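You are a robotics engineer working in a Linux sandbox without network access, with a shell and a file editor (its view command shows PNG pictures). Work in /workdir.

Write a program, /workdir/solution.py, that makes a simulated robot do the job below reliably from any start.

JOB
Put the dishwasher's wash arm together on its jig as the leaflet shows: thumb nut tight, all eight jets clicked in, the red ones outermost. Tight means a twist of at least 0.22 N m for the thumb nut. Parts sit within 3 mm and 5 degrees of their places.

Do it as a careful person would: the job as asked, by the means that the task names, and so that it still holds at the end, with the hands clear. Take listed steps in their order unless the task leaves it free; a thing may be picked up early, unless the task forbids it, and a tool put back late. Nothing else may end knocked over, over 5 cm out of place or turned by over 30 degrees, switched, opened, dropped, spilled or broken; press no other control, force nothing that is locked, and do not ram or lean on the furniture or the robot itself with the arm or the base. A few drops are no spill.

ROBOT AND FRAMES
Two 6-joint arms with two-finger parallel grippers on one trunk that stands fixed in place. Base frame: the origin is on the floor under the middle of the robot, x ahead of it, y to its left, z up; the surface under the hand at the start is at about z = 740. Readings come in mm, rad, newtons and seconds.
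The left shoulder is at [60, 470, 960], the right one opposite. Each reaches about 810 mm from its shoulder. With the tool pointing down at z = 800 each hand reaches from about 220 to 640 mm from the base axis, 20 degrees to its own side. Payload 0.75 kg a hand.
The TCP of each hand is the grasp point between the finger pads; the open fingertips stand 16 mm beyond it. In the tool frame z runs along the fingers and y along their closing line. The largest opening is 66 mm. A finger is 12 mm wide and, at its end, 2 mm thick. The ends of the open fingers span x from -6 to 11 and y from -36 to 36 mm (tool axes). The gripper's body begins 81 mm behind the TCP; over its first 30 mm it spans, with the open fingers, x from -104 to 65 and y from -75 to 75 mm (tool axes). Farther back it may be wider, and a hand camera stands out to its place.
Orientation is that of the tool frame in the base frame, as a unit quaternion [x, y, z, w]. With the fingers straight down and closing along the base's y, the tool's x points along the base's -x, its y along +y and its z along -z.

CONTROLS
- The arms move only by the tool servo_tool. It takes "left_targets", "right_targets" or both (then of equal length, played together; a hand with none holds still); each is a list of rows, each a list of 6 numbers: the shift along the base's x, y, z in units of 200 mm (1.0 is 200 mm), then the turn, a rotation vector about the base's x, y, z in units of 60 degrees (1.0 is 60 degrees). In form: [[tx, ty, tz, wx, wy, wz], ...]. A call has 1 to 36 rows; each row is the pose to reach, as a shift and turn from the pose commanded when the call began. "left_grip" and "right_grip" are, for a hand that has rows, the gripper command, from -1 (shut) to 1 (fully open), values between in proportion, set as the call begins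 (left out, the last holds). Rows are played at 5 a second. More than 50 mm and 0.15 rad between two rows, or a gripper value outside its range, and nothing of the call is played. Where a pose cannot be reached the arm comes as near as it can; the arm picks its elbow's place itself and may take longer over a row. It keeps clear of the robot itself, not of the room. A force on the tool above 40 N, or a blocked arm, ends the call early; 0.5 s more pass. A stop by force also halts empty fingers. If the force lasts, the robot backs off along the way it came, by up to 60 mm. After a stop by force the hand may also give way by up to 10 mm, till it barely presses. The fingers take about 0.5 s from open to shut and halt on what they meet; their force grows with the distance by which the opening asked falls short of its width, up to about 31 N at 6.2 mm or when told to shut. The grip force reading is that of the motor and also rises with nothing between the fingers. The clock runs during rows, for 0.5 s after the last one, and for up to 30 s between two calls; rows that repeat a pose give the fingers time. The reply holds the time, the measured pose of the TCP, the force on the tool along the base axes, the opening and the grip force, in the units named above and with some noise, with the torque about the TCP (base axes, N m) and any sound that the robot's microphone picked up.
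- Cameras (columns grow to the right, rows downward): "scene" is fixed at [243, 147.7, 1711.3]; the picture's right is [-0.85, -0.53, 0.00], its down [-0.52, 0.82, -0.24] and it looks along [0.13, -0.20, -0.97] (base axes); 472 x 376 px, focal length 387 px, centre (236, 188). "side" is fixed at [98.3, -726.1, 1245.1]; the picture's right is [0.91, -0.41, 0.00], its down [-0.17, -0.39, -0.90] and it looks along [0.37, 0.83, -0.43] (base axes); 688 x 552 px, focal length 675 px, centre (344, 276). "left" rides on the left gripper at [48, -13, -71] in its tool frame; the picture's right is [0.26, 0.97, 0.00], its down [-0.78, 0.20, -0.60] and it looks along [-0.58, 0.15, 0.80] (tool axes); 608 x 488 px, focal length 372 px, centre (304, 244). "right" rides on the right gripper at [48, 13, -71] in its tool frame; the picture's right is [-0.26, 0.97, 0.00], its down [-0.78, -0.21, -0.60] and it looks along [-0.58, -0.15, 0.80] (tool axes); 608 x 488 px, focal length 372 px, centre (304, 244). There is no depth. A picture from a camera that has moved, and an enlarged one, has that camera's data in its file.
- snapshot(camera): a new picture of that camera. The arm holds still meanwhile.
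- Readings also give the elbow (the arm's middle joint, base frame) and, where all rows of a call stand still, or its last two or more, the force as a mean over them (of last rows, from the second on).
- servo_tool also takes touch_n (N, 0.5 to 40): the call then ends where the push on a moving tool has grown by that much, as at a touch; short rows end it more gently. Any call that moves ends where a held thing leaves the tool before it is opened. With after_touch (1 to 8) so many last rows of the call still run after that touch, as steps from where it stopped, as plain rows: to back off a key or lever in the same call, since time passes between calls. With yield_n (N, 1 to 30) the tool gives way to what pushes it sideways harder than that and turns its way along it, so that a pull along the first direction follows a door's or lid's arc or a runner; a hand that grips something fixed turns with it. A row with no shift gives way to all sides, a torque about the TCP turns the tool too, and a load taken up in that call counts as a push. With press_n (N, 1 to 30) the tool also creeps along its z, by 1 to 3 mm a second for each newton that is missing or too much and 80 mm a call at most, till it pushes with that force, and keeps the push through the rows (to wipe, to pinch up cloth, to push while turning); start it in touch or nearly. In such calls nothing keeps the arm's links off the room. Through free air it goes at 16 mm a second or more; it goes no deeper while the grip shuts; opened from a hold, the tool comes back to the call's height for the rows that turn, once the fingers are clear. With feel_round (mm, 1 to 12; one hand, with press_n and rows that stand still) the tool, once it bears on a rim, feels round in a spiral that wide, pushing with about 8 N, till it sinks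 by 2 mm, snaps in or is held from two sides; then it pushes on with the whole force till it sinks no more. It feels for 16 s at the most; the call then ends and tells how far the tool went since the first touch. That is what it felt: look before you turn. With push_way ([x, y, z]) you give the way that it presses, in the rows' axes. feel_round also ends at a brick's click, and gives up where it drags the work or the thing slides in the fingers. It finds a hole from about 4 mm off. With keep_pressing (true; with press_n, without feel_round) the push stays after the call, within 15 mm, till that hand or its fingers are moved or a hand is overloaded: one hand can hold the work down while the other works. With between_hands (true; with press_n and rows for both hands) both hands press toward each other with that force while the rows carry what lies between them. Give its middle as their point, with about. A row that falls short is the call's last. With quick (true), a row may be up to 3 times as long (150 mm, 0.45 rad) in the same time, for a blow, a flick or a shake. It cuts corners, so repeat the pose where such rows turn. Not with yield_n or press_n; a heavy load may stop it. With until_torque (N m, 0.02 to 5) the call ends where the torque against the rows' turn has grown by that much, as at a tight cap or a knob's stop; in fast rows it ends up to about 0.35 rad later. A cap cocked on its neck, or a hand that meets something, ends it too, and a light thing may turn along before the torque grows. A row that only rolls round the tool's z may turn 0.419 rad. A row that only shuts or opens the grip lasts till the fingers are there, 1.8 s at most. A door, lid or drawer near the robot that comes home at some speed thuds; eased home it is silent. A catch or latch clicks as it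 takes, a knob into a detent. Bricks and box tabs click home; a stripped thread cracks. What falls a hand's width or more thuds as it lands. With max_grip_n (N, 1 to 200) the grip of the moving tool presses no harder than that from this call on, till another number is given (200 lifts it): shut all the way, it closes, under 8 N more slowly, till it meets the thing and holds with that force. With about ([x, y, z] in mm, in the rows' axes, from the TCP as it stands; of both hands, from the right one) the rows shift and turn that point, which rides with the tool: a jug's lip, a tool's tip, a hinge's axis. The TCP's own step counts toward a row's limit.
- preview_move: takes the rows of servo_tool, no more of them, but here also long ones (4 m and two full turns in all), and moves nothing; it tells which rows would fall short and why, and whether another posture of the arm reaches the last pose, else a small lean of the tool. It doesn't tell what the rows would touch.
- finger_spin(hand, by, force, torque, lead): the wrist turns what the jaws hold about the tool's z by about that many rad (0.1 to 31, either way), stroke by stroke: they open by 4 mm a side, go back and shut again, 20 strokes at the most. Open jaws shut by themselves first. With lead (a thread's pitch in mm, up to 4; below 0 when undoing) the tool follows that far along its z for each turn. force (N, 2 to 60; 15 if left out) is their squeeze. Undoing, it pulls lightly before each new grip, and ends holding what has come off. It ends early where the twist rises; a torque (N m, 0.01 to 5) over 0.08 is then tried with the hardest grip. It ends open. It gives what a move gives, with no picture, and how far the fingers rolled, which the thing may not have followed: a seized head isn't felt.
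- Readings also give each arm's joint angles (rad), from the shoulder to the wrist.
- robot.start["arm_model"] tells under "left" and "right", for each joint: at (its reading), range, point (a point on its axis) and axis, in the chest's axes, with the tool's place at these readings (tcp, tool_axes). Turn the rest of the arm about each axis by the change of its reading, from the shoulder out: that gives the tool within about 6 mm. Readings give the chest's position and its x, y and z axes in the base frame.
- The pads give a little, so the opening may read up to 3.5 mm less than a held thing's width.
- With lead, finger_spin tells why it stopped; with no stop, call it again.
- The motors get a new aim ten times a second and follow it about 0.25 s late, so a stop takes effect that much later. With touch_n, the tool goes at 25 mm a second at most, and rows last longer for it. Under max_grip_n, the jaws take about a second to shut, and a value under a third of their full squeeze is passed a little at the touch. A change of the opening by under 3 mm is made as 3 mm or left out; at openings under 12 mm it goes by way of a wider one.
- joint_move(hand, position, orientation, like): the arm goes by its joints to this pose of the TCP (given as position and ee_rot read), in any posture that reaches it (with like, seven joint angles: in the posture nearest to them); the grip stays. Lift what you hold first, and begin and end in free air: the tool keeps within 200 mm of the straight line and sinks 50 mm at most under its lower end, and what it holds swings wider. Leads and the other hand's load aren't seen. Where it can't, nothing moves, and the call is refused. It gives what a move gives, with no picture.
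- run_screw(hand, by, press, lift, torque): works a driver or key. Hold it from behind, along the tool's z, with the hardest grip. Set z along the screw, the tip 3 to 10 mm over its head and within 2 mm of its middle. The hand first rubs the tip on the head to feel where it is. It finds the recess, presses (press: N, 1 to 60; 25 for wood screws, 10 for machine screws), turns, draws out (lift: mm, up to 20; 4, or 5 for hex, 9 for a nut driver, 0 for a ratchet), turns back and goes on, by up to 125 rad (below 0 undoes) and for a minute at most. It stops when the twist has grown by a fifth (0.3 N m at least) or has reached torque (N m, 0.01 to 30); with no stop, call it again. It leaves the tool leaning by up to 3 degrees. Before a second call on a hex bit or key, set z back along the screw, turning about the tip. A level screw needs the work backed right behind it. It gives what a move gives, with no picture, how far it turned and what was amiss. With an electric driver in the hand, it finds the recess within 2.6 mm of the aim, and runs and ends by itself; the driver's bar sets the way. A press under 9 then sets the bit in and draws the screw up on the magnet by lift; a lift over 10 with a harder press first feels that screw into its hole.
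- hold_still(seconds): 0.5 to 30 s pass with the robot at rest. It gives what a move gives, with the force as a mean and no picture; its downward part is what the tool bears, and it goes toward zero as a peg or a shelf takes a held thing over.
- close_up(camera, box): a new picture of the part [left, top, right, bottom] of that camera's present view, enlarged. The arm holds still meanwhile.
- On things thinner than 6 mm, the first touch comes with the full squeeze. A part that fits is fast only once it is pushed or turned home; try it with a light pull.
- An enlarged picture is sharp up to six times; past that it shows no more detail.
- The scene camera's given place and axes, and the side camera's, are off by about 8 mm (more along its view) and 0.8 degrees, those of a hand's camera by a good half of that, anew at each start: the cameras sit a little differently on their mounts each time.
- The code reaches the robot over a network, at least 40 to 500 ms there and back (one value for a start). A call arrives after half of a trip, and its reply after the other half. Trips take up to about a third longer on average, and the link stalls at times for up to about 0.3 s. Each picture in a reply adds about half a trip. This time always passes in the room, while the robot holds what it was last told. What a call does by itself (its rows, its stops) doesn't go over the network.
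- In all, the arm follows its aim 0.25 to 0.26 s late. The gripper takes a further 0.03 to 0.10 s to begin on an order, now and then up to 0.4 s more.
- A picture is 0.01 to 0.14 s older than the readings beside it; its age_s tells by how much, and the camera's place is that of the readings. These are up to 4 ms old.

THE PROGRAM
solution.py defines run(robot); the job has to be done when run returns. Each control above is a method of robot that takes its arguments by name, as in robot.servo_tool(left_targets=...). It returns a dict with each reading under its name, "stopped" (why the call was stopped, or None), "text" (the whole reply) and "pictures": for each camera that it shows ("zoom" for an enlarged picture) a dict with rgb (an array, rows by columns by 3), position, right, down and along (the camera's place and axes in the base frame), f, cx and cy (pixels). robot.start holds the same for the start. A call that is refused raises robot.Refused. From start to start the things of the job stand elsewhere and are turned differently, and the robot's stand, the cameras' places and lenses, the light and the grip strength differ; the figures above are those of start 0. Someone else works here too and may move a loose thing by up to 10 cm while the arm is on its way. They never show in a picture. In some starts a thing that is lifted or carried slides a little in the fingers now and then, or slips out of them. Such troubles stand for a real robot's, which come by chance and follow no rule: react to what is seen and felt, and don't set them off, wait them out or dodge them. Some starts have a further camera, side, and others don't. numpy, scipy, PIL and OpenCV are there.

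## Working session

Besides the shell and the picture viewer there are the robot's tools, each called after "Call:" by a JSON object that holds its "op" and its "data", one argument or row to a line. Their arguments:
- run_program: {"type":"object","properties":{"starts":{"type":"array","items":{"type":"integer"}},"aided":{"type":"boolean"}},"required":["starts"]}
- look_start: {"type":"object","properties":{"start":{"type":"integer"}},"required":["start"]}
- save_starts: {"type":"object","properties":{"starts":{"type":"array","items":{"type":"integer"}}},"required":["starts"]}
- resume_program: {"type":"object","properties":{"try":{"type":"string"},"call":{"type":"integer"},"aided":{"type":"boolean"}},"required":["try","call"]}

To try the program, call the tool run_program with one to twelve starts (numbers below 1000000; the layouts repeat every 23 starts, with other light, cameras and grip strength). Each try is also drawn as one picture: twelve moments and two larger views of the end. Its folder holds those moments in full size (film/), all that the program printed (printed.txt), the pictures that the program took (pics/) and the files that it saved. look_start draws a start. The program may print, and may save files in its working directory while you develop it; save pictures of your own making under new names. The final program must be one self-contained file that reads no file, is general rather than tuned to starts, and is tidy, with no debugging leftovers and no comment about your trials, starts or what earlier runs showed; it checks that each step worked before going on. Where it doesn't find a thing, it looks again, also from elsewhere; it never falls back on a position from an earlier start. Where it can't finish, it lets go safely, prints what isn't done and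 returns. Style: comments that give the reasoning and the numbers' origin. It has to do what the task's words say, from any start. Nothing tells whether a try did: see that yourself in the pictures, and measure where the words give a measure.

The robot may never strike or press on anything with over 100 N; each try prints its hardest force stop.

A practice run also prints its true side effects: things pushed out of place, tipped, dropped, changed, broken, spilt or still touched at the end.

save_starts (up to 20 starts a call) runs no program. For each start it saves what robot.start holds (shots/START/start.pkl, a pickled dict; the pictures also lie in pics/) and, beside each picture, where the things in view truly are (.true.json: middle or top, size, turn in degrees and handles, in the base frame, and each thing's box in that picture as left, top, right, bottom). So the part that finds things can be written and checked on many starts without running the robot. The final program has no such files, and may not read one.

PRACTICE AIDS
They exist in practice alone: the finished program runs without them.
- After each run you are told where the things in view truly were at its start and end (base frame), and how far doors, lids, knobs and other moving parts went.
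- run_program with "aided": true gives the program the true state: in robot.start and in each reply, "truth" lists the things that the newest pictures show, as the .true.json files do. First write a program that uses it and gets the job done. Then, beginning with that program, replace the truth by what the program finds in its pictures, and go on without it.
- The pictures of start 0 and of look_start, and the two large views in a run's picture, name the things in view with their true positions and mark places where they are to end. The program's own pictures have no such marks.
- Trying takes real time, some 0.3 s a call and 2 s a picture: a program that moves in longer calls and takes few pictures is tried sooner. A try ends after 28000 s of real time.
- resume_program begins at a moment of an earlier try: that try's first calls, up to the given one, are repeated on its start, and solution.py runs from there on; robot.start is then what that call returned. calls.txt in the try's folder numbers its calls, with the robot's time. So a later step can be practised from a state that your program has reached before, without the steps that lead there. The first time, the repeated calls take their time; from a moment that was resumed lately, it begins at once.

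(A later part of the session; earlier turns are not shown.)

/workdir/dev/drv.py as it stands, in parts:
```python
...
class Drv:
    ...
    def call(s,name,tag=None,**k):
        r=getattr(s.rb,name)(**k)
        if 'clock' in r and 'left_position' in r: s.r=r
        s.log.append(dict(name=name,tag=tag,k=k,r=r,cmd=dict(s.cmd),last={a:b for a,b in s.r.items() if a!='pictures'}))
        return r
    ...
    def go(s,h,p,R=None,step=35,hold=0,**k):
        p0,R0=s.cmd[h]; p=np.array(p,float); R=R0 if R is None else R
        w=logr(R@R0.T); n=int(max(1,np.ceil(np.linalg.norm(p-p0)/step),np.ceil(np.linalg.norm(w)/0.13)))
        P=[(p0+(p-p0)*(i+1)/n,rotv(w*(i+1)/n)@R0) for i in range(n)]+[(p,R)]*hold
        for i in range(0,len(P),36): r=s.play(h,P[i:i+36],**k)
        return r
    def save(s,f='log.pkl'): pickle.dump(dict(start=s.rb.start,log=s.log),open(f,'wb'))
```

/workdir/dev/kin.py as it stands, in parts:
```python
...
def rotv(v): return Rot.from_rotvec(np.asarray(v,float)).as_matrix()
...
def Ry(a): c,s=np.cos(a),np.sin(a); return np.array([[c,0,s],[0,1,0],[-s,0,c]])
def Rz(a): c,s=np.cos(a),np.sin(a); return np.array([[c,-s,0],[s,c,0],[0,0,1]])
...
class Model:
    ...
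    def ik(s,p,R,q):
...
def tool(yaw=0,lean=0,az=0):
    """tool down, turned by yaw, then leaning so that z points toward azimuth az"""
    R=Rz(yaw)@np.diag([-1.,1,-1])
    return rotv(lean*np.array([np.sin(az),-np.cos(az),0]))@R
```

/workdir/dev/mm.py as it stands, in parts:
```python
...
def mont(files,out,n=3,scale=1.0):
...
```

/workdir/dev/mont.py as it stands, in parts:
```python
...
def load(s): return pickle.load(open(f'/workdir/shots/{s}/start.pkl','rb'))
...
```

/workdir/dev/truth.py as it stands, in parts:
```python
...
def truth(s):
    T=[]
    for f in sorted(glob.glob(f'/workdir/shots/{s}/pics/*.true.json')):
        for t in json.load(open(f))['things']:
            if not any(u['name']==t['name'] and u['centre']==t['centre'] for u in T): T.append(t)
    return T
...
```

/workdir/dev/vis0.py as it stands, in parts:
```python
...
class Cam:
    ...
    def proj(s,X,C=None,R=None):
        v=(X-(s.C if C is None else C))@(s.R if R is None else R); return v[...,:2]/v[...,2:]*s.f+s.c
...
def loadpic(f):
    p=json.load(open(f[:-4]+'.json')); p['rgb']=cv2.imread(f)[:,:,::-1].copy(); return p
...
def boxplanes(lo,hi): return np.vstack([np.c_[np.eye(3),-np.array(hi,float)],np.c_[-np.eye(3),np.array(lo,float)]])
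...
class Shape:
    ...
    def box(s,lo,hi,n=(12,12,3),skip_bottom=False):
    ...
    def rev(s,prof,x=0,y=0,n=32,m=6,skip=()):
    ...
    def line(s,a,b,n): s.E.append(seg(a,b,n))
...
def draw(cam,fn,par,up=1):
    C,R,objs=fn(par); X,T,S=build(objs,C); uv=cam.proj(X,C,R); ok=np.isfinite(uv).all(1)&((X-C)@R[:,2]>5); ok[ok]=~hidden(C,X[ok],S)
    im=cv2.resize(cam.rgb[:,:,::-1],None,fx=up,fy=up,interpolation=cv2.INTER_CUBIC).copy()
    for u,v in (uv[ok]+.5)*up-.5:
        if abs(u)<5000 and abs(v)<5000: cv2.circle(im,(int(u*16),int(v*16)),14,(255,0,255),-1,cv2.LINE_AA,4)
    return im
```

View /workdir/dev/m.png

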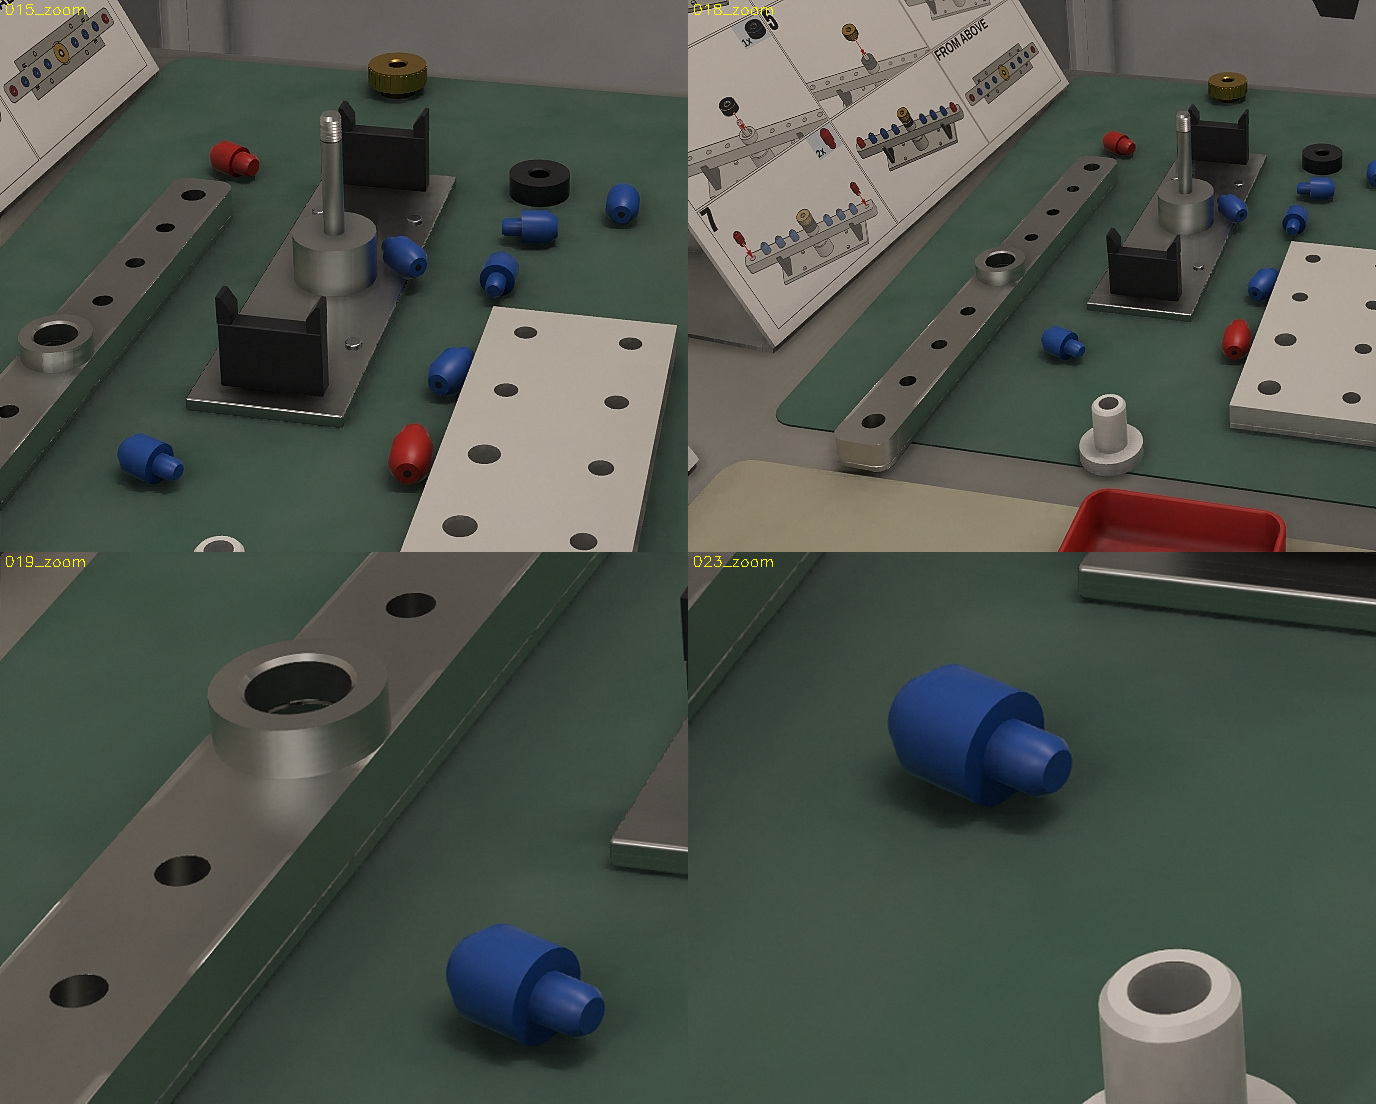

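```bash
cd /workdir; cat > dev/geo1.py <<'E'
import sys; sys.path.insert(0,'/workdir/dev')
from vis0 import *; from mm import mont; from truth import truth
from scipy.optimize import least_squares
D='/workdir/runs/003_start4/pics/'
T=truth(4); par={}; free={}
def P(k,v,sd=None):
    par[k]=v
    if sd: free[k]=sd
for name in('scene','side'):
    cam=Cam(loadpic(D+'000_%s.png'%name)); tr=json.load(open('/workdir/shots/4/pics/000_%s.true.json'%name))['things']
    tr=[t for t in tr if 'box' in t and any(k in t['name'] for k in('e jet','d jet','thrust','thumb','bush'))]
    X=np.array([t['centre'] for t in tr],float); U=np.array([[(t['box'][0]+t['box'][2])/2-.5,(t['box'][1]+t['box'][3])/2-.5] for t in tr])
    x=least_squares(lambda x:np.r_[(cam.proj(X,cam.C+x[:3],rotv(x[3:])@cam.R)-U).ravel(),x[:3]/8,x[3:]/.014],np.zeros(6)).x
    for i in range(6): P(f'{name}{i}',x[i],8 if i<3 else .014)
for k,v in dict(pl=112,pw=34,ph=6,rx=59,ry=25,rr=3.5,rh=8,fx=97,ft=4,fw=22,fh=38,fi=17,fp=54,fs=46,hr=18,hh=30,sr=5,sh=90,sth=77,sc=3.5,
   ah=18,bo=16,bi=9.5,bc=11,h1=46,h2=82,h3=118,h4=154,rb=4.7,rrd=6.2,
   jb=10,jc=22,jt=4.5,jsb=4.5,jsr=6,jeb=3,jer=4.5,jtl=4,
   bf=8,bs=9,bb=5.5,bt=8,btl=32.5,ri=5.5,nb=5,nbr=11,ni=5,nc=6.5,
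   d1=22.5,d2=67.5,dy=22,db=5,dr=6.5).items(): P(k,v,2)
P('jx',420,5);P('jy',-50,5);P('jyaw',np.pi/2,.01)
def jig(p):
    def f(s):
        s.box([-p['pl'],-p['pw'],0],[p['pl'],p['pw'],p['ph']],(30,10,0))
        for a in(-1,1):
            for b in(-1,1):
                s.ring(a*p['rx'],b*p['ry'],p['rh'],p['rr'],12)
                s.line([a*p['fx']-p['ft'],b*p['fi'],p['fh']],[a*p['fx']-p['ft'],b*p['fi'],p['fs']],4)
                s.line([a*p['fx']+p['ft'],b*p['fi'],p['fh']],[a*p['fx']+p['ft'],b*p['fi'],p['fs']],4)
                s.line([a*p['fx']-p['ft']*.6,b*(p['fw']-.5),p['fp']],[a*p['fx']+p['ft']*.6,b*(p['fw']-.5),p['fp']],4)
            s.box([a*p['fx']-p['ft'],-p['fw'],p['ph']],[a*p['fx']+p['ft'],p['fw'],p['fh']],(3,12,10))
        s.rev([(p['ph'],p['hr']),(p['hh'],p['hr']),(p['hh'],p['sr']),(p['sth'],p['sr']),(p['sh']-1.5,p['sr']),(p['sh'],p['sc'])],m=10,skip=(4,))
    return f
def arm(p):
    def f(s):
        s.S.append(boxplanes([-171,-16,0],[171,16,p['ah']]))
        for b in(-1,1):
            for z in(0,p['ah']): s.line([-160,16*b,z],[160,16*b,z],60); s.line([172*b,-8,z],[172*b,8,z],8)
            for k in('h1','h2','h3','h4'): s.ring(b*p[k],0,p['ah'],p['rrd'] if k=='h4' else p['rb'],20)
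        s.rev([(p['ah'],p['bo']),(28,p['bo'])]); s.ring(0,0,28,p['bc']); s.ring(0,0,26.5,p['bi'])
    return f
def jet(p,red):
    r,e=(p['jsr'],p['jer']) if red else (p['jsb'],p['jeb'])
    return lambda s:s.rev([(-14,e),(p['jtl']-14,r),(p['jb']-14,r),(p['jb']-14,8.5),(p['jc']-14,8.5),(14,p['jt'])],skip=(1,4,2),n=20)
def bush(p): return lambda s:(s.rev([(0,17),(p['bf'],17),(p['bf'],p['bs']),(p['btl'],p['bs']),(34,p['bt'])]),s.ring(0,0,34,p['bb']))
def ring(p): return lambda s:(s.rev([(0,16),(12,16)]),s.ring(0,0,12,p['ri']))
def nut(p): return lambda s:(s.rev([(0,p['nbr']),(p['nb'],p['nbr']),(p['nb'],17),(18,17)]),s.ring(0,0,18,p['nc']),s.ring(0,0,16.5,p['ni']))
def drain(p):
    def f(s):
        s.box([-90,-42,0],[90,42,16],(30,15,3))
        for x in(-p['d2'],-p['d1'],p['d1'],p['d2']):
            for y in(-1,1): s.ring(x,y*p['dy'],16,p['dr'] if(x<0 and y>0) else p['db'],20)
    return f
O=[]
for i,t in enumerate(T):
    if t['name'] in('blue jet','red jet','bearing bush','thrust ring','thumb nut','wash arm','jet drainer'):
        O.append((i,t['name'])); sd=.3
        P(f'x{i}',t['centre'][0],sd);P(f'y{i}',t['centre'][1],sd);P(f'a{i}',np.radians(t['yaw']),.006); P(f'z{i}',t['centre'][2]-.5,.3)
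def objs(p):
    out=[(jig(p),np.array([p['jx'],p['jy'],741]),Rz(p['jyaw']))]
    for i,n in O:
        c=np.array([p[f'x{i}'],p[f'y{i}'],741.]); R=Rz(p[f'a{i}'])
        if n.endswith(' jet'): c[2]=p[f'z{i}']; out.append((jet(p,n[0]=='r'),c,R@Ry(SG*np.pi/2)))
        else: out.append(({'bearing bush':bush,'thrust ring':ring,'thumb nut':nut,'wash arm':arm,'jet drainer':drain}[n](p),c,R))
    return out
SG=1
views=[]
for k in [4,5,6,7,8,9,10,11,12,13,14,15,16,17,18,19,20,21,22,23]:
    cam=Cam(loadpic(D+'%03d_zoom.png'%k)); nm='scene' if k<14 else 'side'
    views.append((cam,lambda p,cam=cam,nm=nm:(cam.C+[p[f'{nm}{i}'] for i in range(3)],rotv([p[f'{nm}{i}'] for i in range(3,6)])@cam.R,objs(p))))
if __name__=='__main__':
    mont([draw(*views[i],par) for i in(1,11)],'/workdir/dev/m.png',2)
E
python3 dev/geo1.py
```

```text
(no output)
```

View /workdir/dev/m.png

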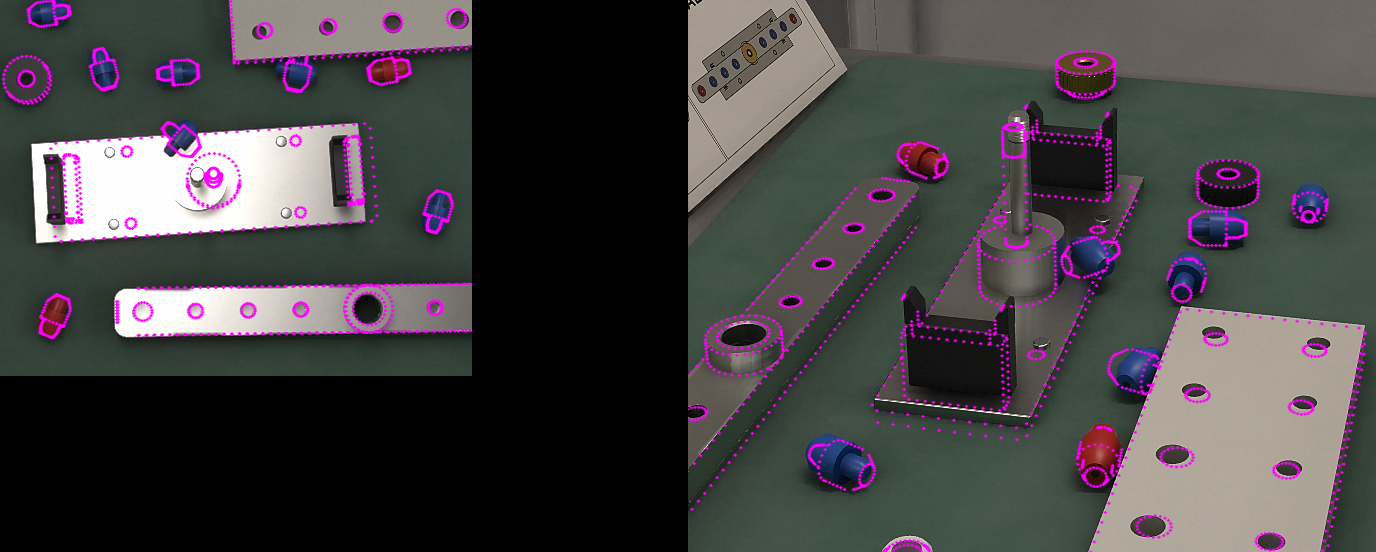

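```bash
cd /workdir; cat > dev/geo2.py <<'E'
from geo1 import *
ax={(336,-122):191,(342,-70):-89,(346,14):75,(389,-71):136,(294,-158):94,(451,104):-21,(505,-165):-26,(350,78):97}
for i,n in O:
    k=tuple(int(v) for v in T[i]['centre'][:2])
    if k in ax: par[f'a{i}']=np.radians(ax[k]); free[f'a{i}']=.1
par.update(jy=-60,fh=41,fs=48,fp=56,sh=96,sth=83,hh=32,d2=69,d1=23.5,dy=23)
free={k:v for k,v in free.items()}
import time;t=time.time()
sd=fit(par,free,views,sigs=(7,5,4,3,2,1.5,1.2))
print(time.time()-t)
print({k:round(float(v),2) for k,v in par.items() if not k[1:].isdigit() or k[0] in'hd'})
mont([draw(*views[i],par) for i in(11,12,15,19)],'/workdir/dev/m.png',2)
pickle.dump(par,open('/workdir/dev/geo.pkl','wb'))
E
cd dev; timeout 570 python3 geo2.py
```

```text
rms [0.25 0.28 0.3  0.4  0.32 0.38 0.44 0.29 0.33 0.45 0.23 0.23 0.31 0.29
 0.25 0.25 0.3  0.31 0.28 0.3 ]
125.41564011573792
{'scene0': -6.85, 'scene1': -2.64, 'scene2': -10.76, 'scene3': 0.01, 'scene4': -0.01, 'scene5': -0.0, 'side0': -1.1, 'side1': -1.72, 'side2': -4.69, 'side3': 0.01, 'side4': 0.01, 'side5': -0.01, 'pl': 114.17, 'pw': 34.4, 'ph': 5.93, 'rx': 59.93, 'ry': 24.91, 'rr': 3.9, 'rh': 8.08, 'fx': 97.92, 'ft': 4.46, 'fw': 22.91, 'fh': 41.6, 'fi': 17.01, 'fp': 53.38, 'fs': 48.0, 'hr': 19.94, 'hh': 30.02, 'sr': 4.91, 'sh': 93.78, 'sth': 82.11, 'sc': 3.97, 'ah': 18.01, 'bo': 15.79, 'bi': 9.5, 'bc': 10.37, 'h1': 45.98, 'h2': 81.94, 'h3': 118.02, 'h4': 154.02, 'rb': 4.63, 'rrd': 6.02, 'jb': 9.95, 'jc': 22.96, 'jt': 4.96, 'jsb': 4.51, 'jsr': 6.08, 'jeb': 3.15, 'jer': 4.67, 'jtl': 2.23, 'bf': 9.15, 'bs': 8.99, 'bb': 5.3, 'bt': 8.93, 'btl': 33.52, 'ri': 6.06, 'nb': 5.92, 'nbr': 11.01, 'ni': 5.0, 'nc': 6.3, 'd1': 23.48, 'd2': 70.49, 'dy': 23.48, 'db': 5.03, 'dr': 6.59, 'jx': 419.82, 'jy': -60.17, 'jyaw':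 1.57}
```

View /workdir/dev/m.png

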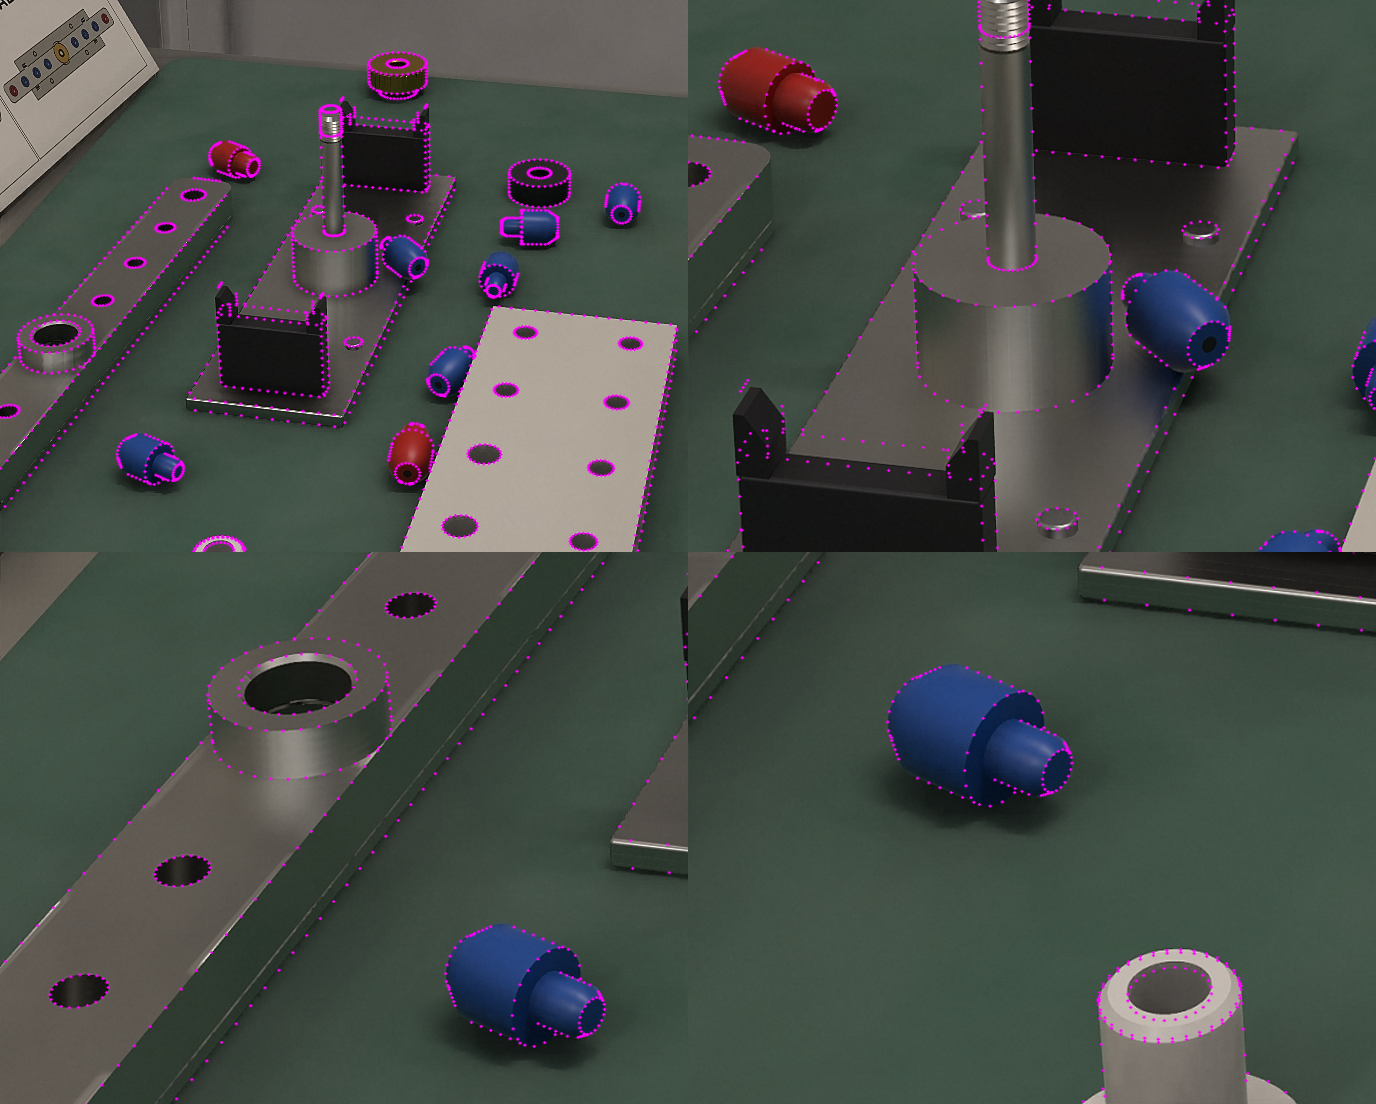

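```bash
cd /workdir/dev; cat > geo3.py <<'E'
from geo1 import *
par.update(pickle.load(open('/workdir/dev/geo.pkl','rb')))
par.update(fh=38.5,fs=45,fp=52,sh=90,sth=78.5,sc=3.8,bt=7.7,btl=32.5,jtl=3.5,bf=8,ft=4)
ib=[i for i,n in O if 'bush' in n][0]; par['bh']=34.5
import geo1
geo1.bush=lambda p:lambda s:(s.rev([(0,17),(p['bf'],17),(p['bf'],p['bs']),(p['btl'],p['bs']),(p['bh'],p['bt'])]),s.ring(0,0,p['bh'],p['bb']))
fr={k:2 for k in 'fh fs fp sh sth sc bt btl jtl bf ft fi fw bb bh bs pl pw ni nc bi bc ri fx'.split()}; fr[f'x{ib}']=fr[f'y{ib}']=1
sd=fit(par,fr,[views[i] for i in(1,2,3,6,11,12,13,15,16,17,19)],sigs=(4,3,2,1.5,1.2))
print({k:round(float(par[k]),2) for k in fr})
mont([draw(*views[i],par) for i in(12,13,16,17)],'/workdir/dev/m.png',2)
E
timeout 570 python3 geo3.py
```

```text
rms [0.28 0.3  0.38 0.43 0.22 0.28 0.27 0.25 0.26 0.3  0.24]
{'fh': 37.32, 'fs': 45.0, 'fp': 51.27, 'sh': 91.3, 'sth': 79.06, 'sc': 3.97, 'bt': 7.79, 'btl': 33.54, 'jtl': 2.31, 'bf': 9.2, 'ft': 4.32, 'fi': 16.62, 'fw': 22.93, 'bb': 5.3, 'bh': 35.07, 'bs': 8.99, 'pl': 114.14, 'pw': 34.37, 'ni': 5.0, 'nc': 6.3, 'bi': 9.5, 'bc': 10.35, 'ri': 6.12, 'fx': 98.0, 'x0': 394.27, 'y0': 184.82}
```

View /workdir/dev/m.png

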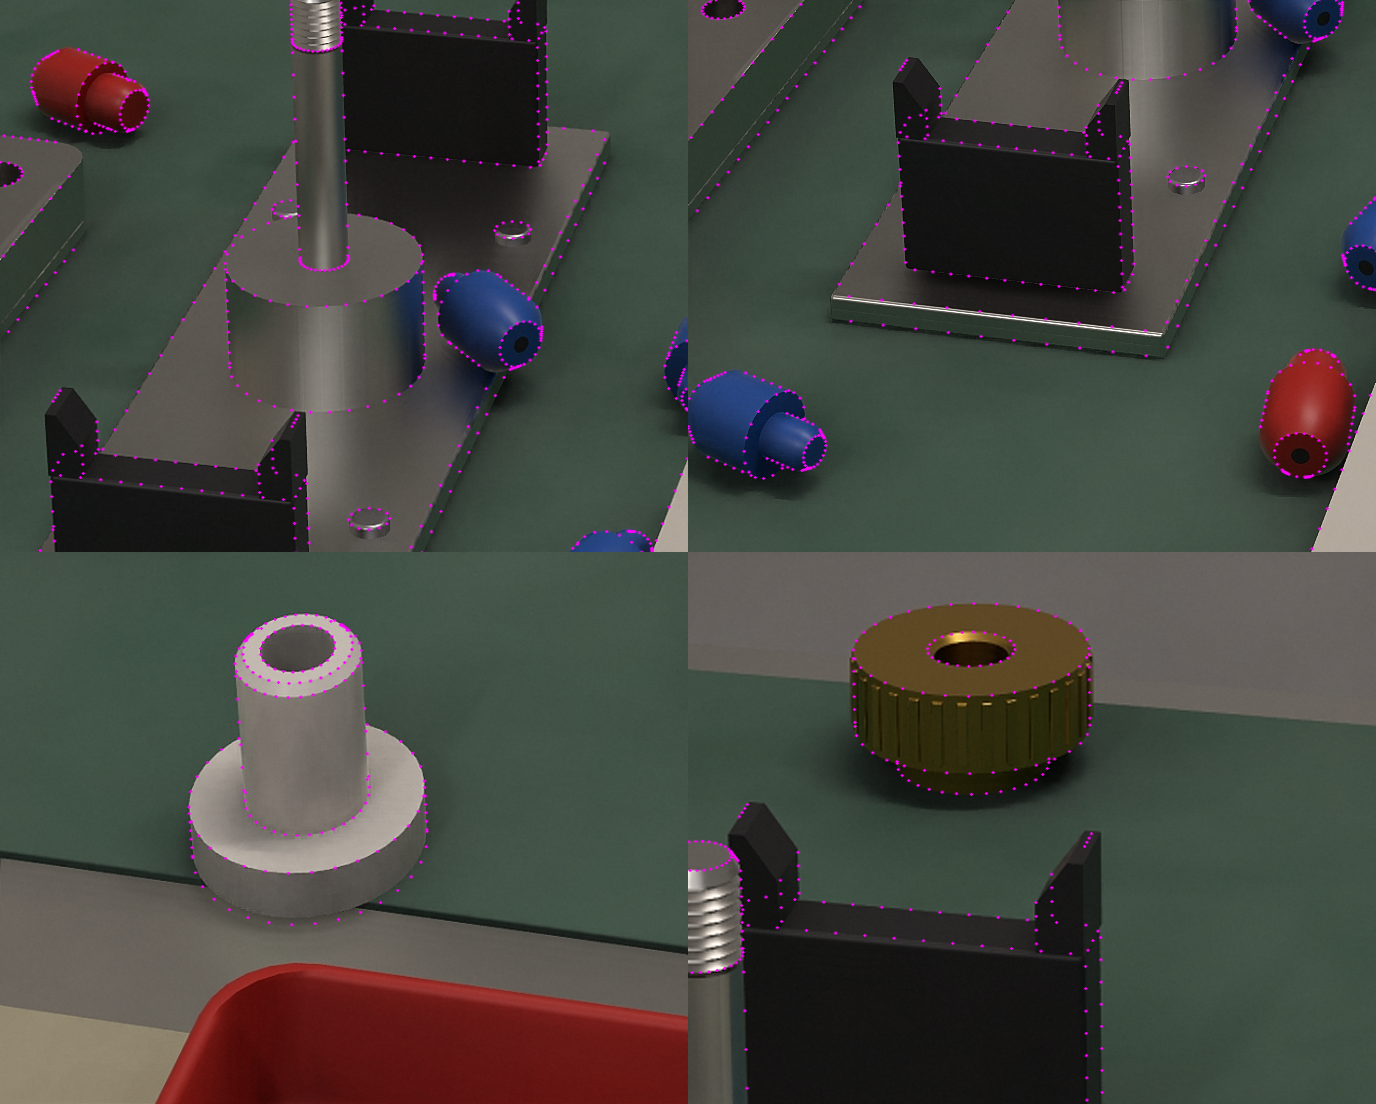

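```bash
cd /workdir
cat > solution.py <<'E'
import sys; sys.path.insert(0,'/workdir/dev')
from drv import *
def run(robot):
    d=Drv(robot)
    d.go('left',[250,330,1080]); d.go('right',[230,-380,1080])
    T={t['name']:np.array(t['centre']) for t in robot.start['truth']}
    dr=T['jet drainer']; jig=dr+[125,-120,0]
    def box(cam,p,half):
        c=robot.start['pictures'][cam]; v=np.array(p)-c['position']; z=v@c['along']
        u=c['cx']+c['f']*v@c['right']/z; w=c['cy']+c['f']*v@c['down']/z; k=c['f']*half/z
        H,W=c['rgb'].shape[:2]
        return [float(max(0,u-k*1.25)),float(max(0,w-k)),float(min(W,u+k*1.25)),float(min(H,w+k))]
    rng=np.random.default_rng(0)
    for h,sg in(('right',-1),('left',1)):
        # fingers against the leaflet
        p=np.array([480,sg*60,960.]); d.go(h,p,tool(0,1.0,0))
        for g in(1,.6,.2,-.2,-.5,-1,1):
            d.go(h,p,hold=4,**{h+'_grip':g}); d.call('snapshot',camera=h,tag='finger')
        if h=='left':
            p=np.array([400,40,900.])
            for yaw,g in((0,1),(0.8,1),(1.57,1),(1.57,-1),(0,-1),(-1.0,-1)):
                d.go(h,p,tool(yaw),hold=4,**{h+'_grip':g})
                d.call('close_up',camera='side',box=box('side',p+[0,0,110],150),tag='shape')
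                d.call('close_up',camera='side',box=box('side',p+[0,0,25],50),tag='shape')
            d.go(h,p,tool(0),left_grip=1)
        m=d.m[h]; n=0
        while n<30:
            lean=rng.uniform(0,.8); az=-sg*.75+rng.uniform(-1,1); yaw=rng.uniform(-1.3,1.3)
            R=tool(yaw,lean,az); look=R@[-.58,0,.8]
            if look[2]>-.45: continue
            aim=jig+[rng.uniform(-120,60),rng.uniform(-60,140),0]; z=rng.uniform(860,930)
            p=aim+look*(z-aim[2])/look[2]
            q,e=m.ik(p,R,d.q(h))
            if e>.1 or q[2]<.45 or (q<m.lim[:,0]+.2).any() or (q>m.lim[:,1]-.2).any() or abs(q[4])<.3 or p[0]>520 or p[0]<220: continue
            d.go(h,p,R,hold=1); d.call('snapshot',camera=h,tag='pose'); n+=1
        d.go(h,[400,sg*150,1000],tool()); d.go(h,[250,sg*350,1080])
    d.save()
E
```

```text
(no output)
```

Call:
{"op": "run_program", "data": {
  "starts": [4],
  "aided": true
}}

```text
start 4: the program ran to its end; ended at 237 s after 175 calls; force stops 0; side effects: none; picture: runs/004_start4/film.png
truly, at the start (base frame, mm): bearing bush middle [395.0, 184.0, 758.0], turned -131.0 degrees; wash arm middle [514.0, 50.0, 755.0], turned -93.0 degrees; thrust ring middle [340.0, -176.0, 747.0], turned -31.0 degrees; thumb nut middle [445.0, -290.0, 750.0], turned -117.0 degrees; blue jet middle [336.0, -122.0, 750.0], turned 11.0 degrees; blue jet middle [342.0, -70.0, 750.0], turned 91.0 degrees; blue jet middle [346.0, 14.0, 750.0], turned -15.0 degrees; red jet middle [505.0, -165.0, 750.0], turned 154.0 degrees; blue jet middle [389.0, -71.0, 756.0], turned 46.0 degrees; blue jet middle [294.0, -158.0, 750.0], turned -86.0 degrees; blue jet middle [451.0, 104.0, 750.0], turned 159.0 degrees; red jet middle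 [350.0, 78.0, 750.0], turned -83.0 degrees; jet drainer middle [295.0, 60.0, 749.0], turned -90.0 degrees; scrap tray middle [335.0, 300.0, 756.0], turned -90.0 degrees; knurled nut middle [425.0, 445.0, 890.0], turned -90.0 degrees; spray guard middle [425.0, 445.0, 872.0], turned -90.0 degrees
truly, at the end (base frame, mm): bearing bush middle [395.0, 184.0, 758.0], turned -131.0 degrees; wash arm middle [514.0, 50.0, 755.0], turned -93.0 degrees; thrust ring middle [340.0, -176.0, 747.0], turned -31.0 degrees; thumb nut middle [445.0, -290.0, 750.0], turned -117.0 degrees; blue jet middle [336.0, -122.0, 750.0], turned 11.0 degrees; blue jet middle [342.0, -70.0, 750.0], turned 91.0 degrees; blue jet middle [346.0, 14.0, 750.0], turned -15.0 degrees; red jet middle [505.0, -165.0, 750.0], turned 154.0 degrees; blue jet middle [389.0, -71.0, 756.0], turned 46.0 degrees; blue jet middle [294.0, -158.0, 750.0], turned -86.0 degrees; blue jet middle [451.0, 104.0, 750.0], turned 159.0 degrees; red jet middle [350.0, 78.0, 750.0], turned -83.0 degrees; knurled nut middle [425.0, 445.0, 890.0], turned -90.0 degrees; spray guard middle [425.0, 445.0, 872.0], turned -90.0 degrees; black disc middle [425.0, 445.0, 868.0], turned -90.0 degrees; scrap tray middle [335.0, 300.0, 756.0], turned -90.0 degrees
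```

```bash
cd /workdir; python3 - <<'E'
import sys; sys.path.insert(0,'dev')
from drv import *; from mm import mont
L=pickle.load(open('runs/004_start4/log.pkl','rb'))['log']
f=[e for e in L if e['tag']=='finger']
print([(e['k']['camera'],e['last'][e['k']['camera']+'_finger_gap']) for e in f])
im=[e['r']['pictures'][e['k']['camera']]['rgb'][:,:,::-1] for e in f]
import cv2
g=lambda i:(255*(i/255.)**.6).astype(np.uint8)
mont([g(im[i]) for i in(0,3,5,7,10,12)],'dev/m.png',3)
s=[e['r']['pictures']['zoom']['rgb'][:,:,::-1] for e in L if e['tag']=='shape']
mont([g(s[i])[:,100:-60] for i in(0,2,4,1,5,7)],'dev/m2.png',3)
E
```

```text
[('right', 66.0), ('right', 52.9), ('right', 40.0), ('right', 26.0), ('right', 16.1), ('right', 0.0), ('right', 66.0), ('left', 66.0), ('left', 52.9), ('left', 40.0), ('left', 26.0), ('left', 16.1), ('left', 0.0), ('left', 65.5)]
```

View /workdir/dev/m.png

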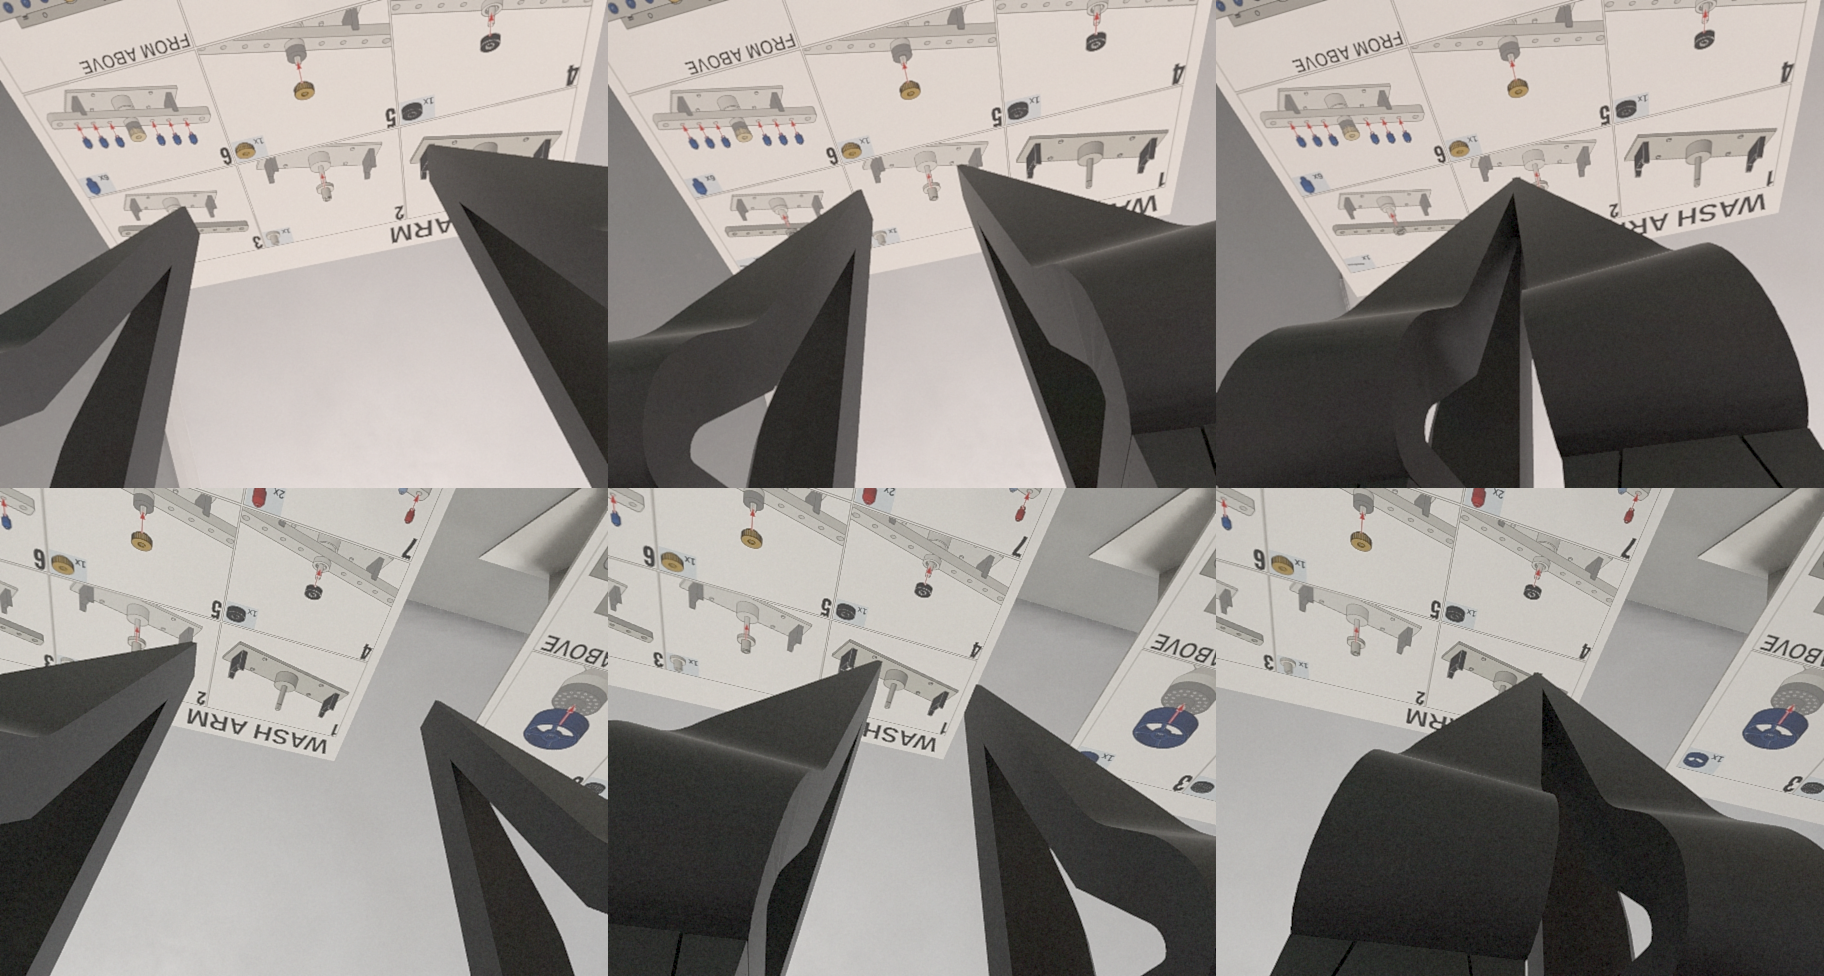

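View /workdir/dev/m2.png

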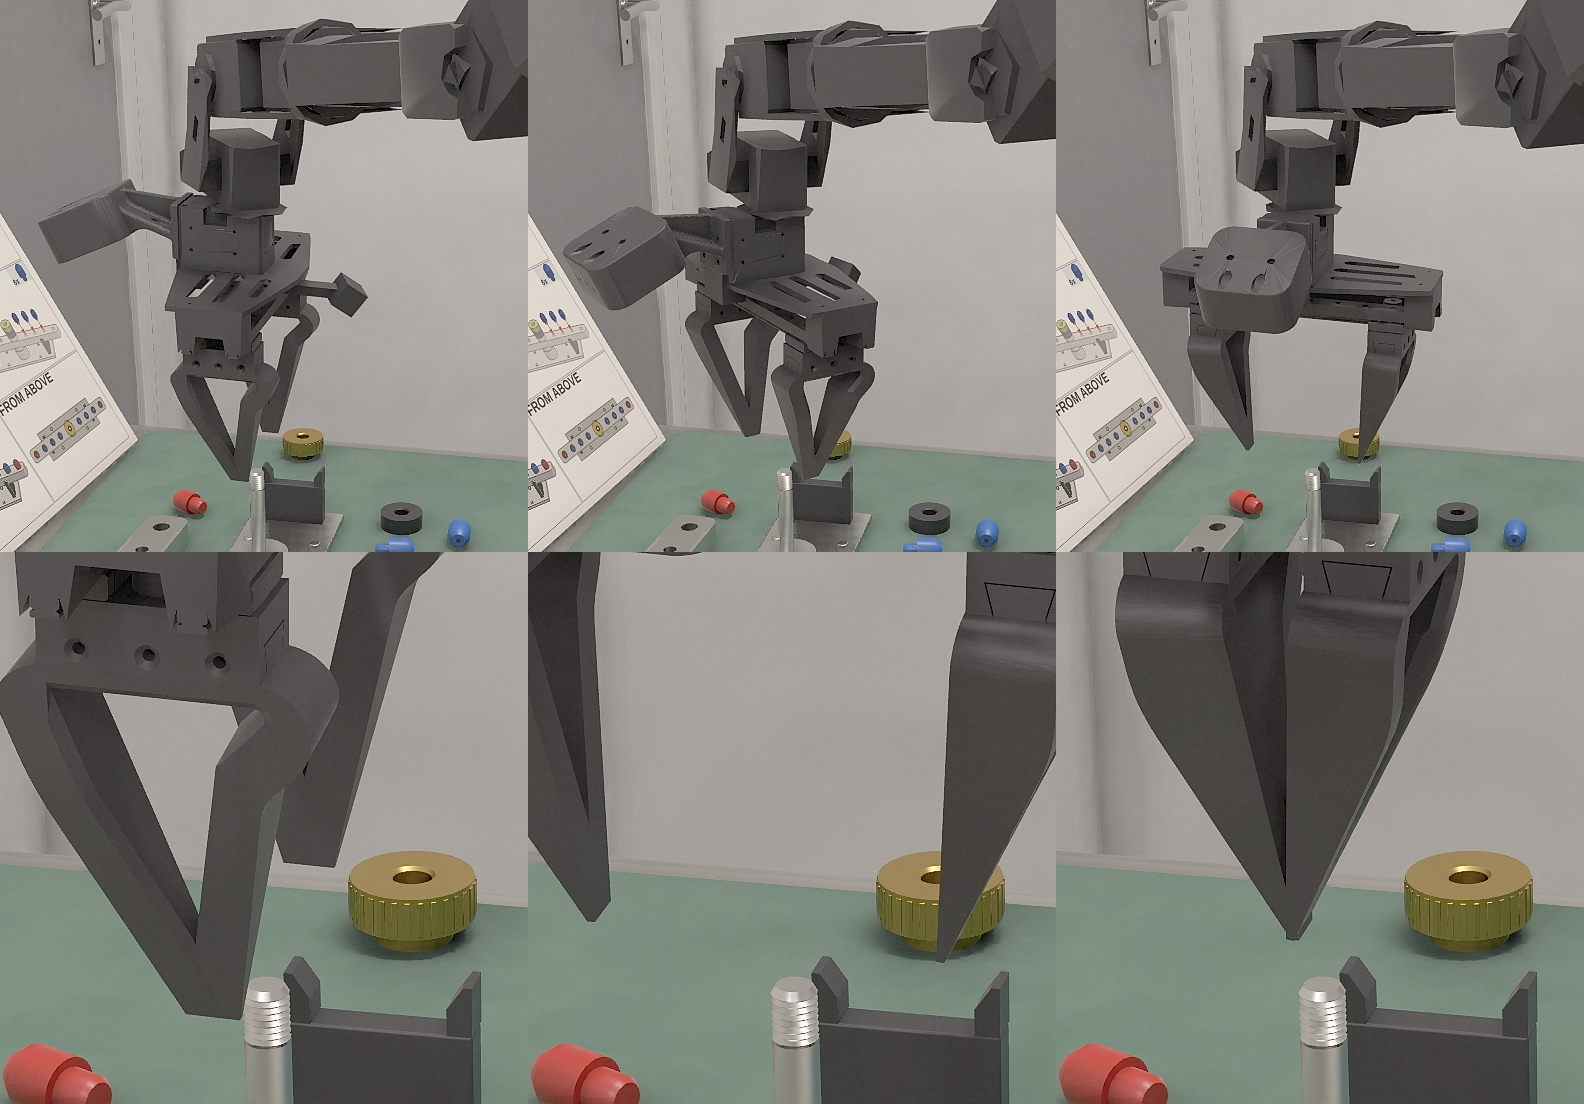

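```bash
cd /workdir/dev; cat > fing1.py <<'E'
import sys; sys.path.insert(0,'/workdir/dev')
from vis0 import *; from mm import mont
from scipy.spatial import ConvexHull
from scipy.optimize import least_squares
L=pickle.load(open('/workdir/runs/004_start4/log.pkl','rb'))['log']
par={}; free={}
def P(k,v,sd=None):
    par[k]=v
    if sd: free[k]=sd
P('xa',-6,2);P('xb',6,.3);P('ti',0,1);P('to',1.5,1);P('ka',.45,.1);P('kb',.3,.1);P('ki',.15,.1);P('ko',.5,.1); P('kib',.15,.1); P('kob',.5,.1)
LEN=42
def verts(p,g,sg):
    V=[]
    for l in(0,LEN):
        for x,ki,ko in((p['xa']-p['ka']*l,p['ki'],p['ko']),(p['xb']+p['kb']*l,p['kib'],p['kob'])):
            for y in(p['ti']+ki*l,p['to']+ko*l): V.append([x,sg*(g/2+y),16-l])
    return np.array(V)
def fingers(p,g):
    def f(s):
        for sg in(-1,1):
            V=verts(p,g,sg); s.S.append(ConvexHull(V).equations)
            for a,b,n in((0,4,14),(1,5,14),(2,6,14),(3,7,14),(0,2,6),(1,3,6),(0,1,1),(2,3,1)): s.line(V[a],V[b],n)
    return f
def toolpose(r,h): return np.array(r[h+'_position']),Rot.from_quat(r[h+'_ee_rot']).as_matrix()
views=[]; NOM={}
for e in L:
    if e['tag']=='finger':
        h=e['k']['camera']; cam=Cam(e['r']['pictures'][h]); p,R=toolpose(e['last'],h)
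        if h not in NOM:
            NOM[h]=(R.T@(cam.C-p),R.T@cam.R); print(h,NOM[h])
            for i in range(6): P(f'{h}{i}',0,4 if i<3 else .008)
        g=e['last'][h+'_finger_gap']; cam.g=g; cam.h=h
        if g>10: views.append((cam,lambda p,h=h,g=g:(NOM[h][0]+[p[f'{h}{i}'] for i in range(3)],rotv([p[f'{h}{i}'] for i in range(3,6)])@NOM[h][1],[(fingers(p,g),np.zeros(3),np.eye(3))])))
# hand-picked tip corners: (view, finger sign, vertex, u, v)
pts=[(0,-1,2,186,206),(0,-1,0,199,234),(0,1,2,431,144),(0,1,0,428,177),(3,-1,2,254,189),(3,-1,0,265,219),(3,1,2,350,164),
     (6,-1,2,195,154),(6,-1,0,194,188),(6,1,2,435,212),(6,1,0,421,239),(9,-1,2,272,172),(9,1,2,368,196),(9,1,0,356,226)]
nm=[f'{h}{i}' for h in('left','right') for i in range(6)]+['xa']
def f(x):
    q=dict(par); q.update(zip(nm,x)); r=[]
    for v,sg,k,u,w in pts:
        cam,fn=views[v]; C,R,_=fn(q); r+=list(cam.proj(verts(q,cam.g,sg)[k],C,R)-[u,w])
    return np.r_[r,[(a-par[k])/free[k] for a,k in zip(x,nm)]]
s=least_squares(f,[par[k] for k in nm]); print(np.round(s.x,3),np.round(s.fun,1)); par.update(zip(nm,s.x))
if __name__=='__main__': mont([draw(*views[i],par) for i in(0,3,6,9)],'/workdir/dev/m.png',2)
E
python3 fing1.py
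```

```text
right (array([ 49.2213659 ,  12.68023148, -71.10062495]), array([[-2.58857310e-01, -7.75897154e-01, -5.75305571e-01],
       [ 9.65915518e-01, -2.07733605e-01, -1.54447279e-01],
       [ 3.24904345e-04, -5.95676386e-01,  8.03224463e-01]]))
left (array([ 48.04757296, -12.65130905, -71.14481788]), array([[ 2.53570858e-01, -7.76439722e-01, -5.76925626e-01],
       [ 9.67316804e-01,  2.03447808e-01,  1.51351213e-01],
       [-1.40839404e-04, -5.96448110e-01,  8.02651626e-01]]))
[ 1.246e+00 -3.134e+00 -1.179e+00  6.000e-03  1.000e-03  0.000e+00
 -9.480e-01 -1.126e+00 -1.446e+00 -9.000e-03 -2.000e-03  6.000e-03
 -3.673e+00] [-1.  -0.   1.  -0.3 -2.4  0.2  3.1  1.2 -0.3 -0.4  0.4 -1.  -0.6  0.3
  0.5  0.4 -1.6 -0.3  0.6 -0.  -0.5  0.3  1.4  1.1 -0.2 -0.3 -0.2 -1.4
  0.3 -0.8 -0.3  0.7  0.2  0.  -0.2 -0.3 -0.4 -1.1 -0.2  0.7  1.2]
```

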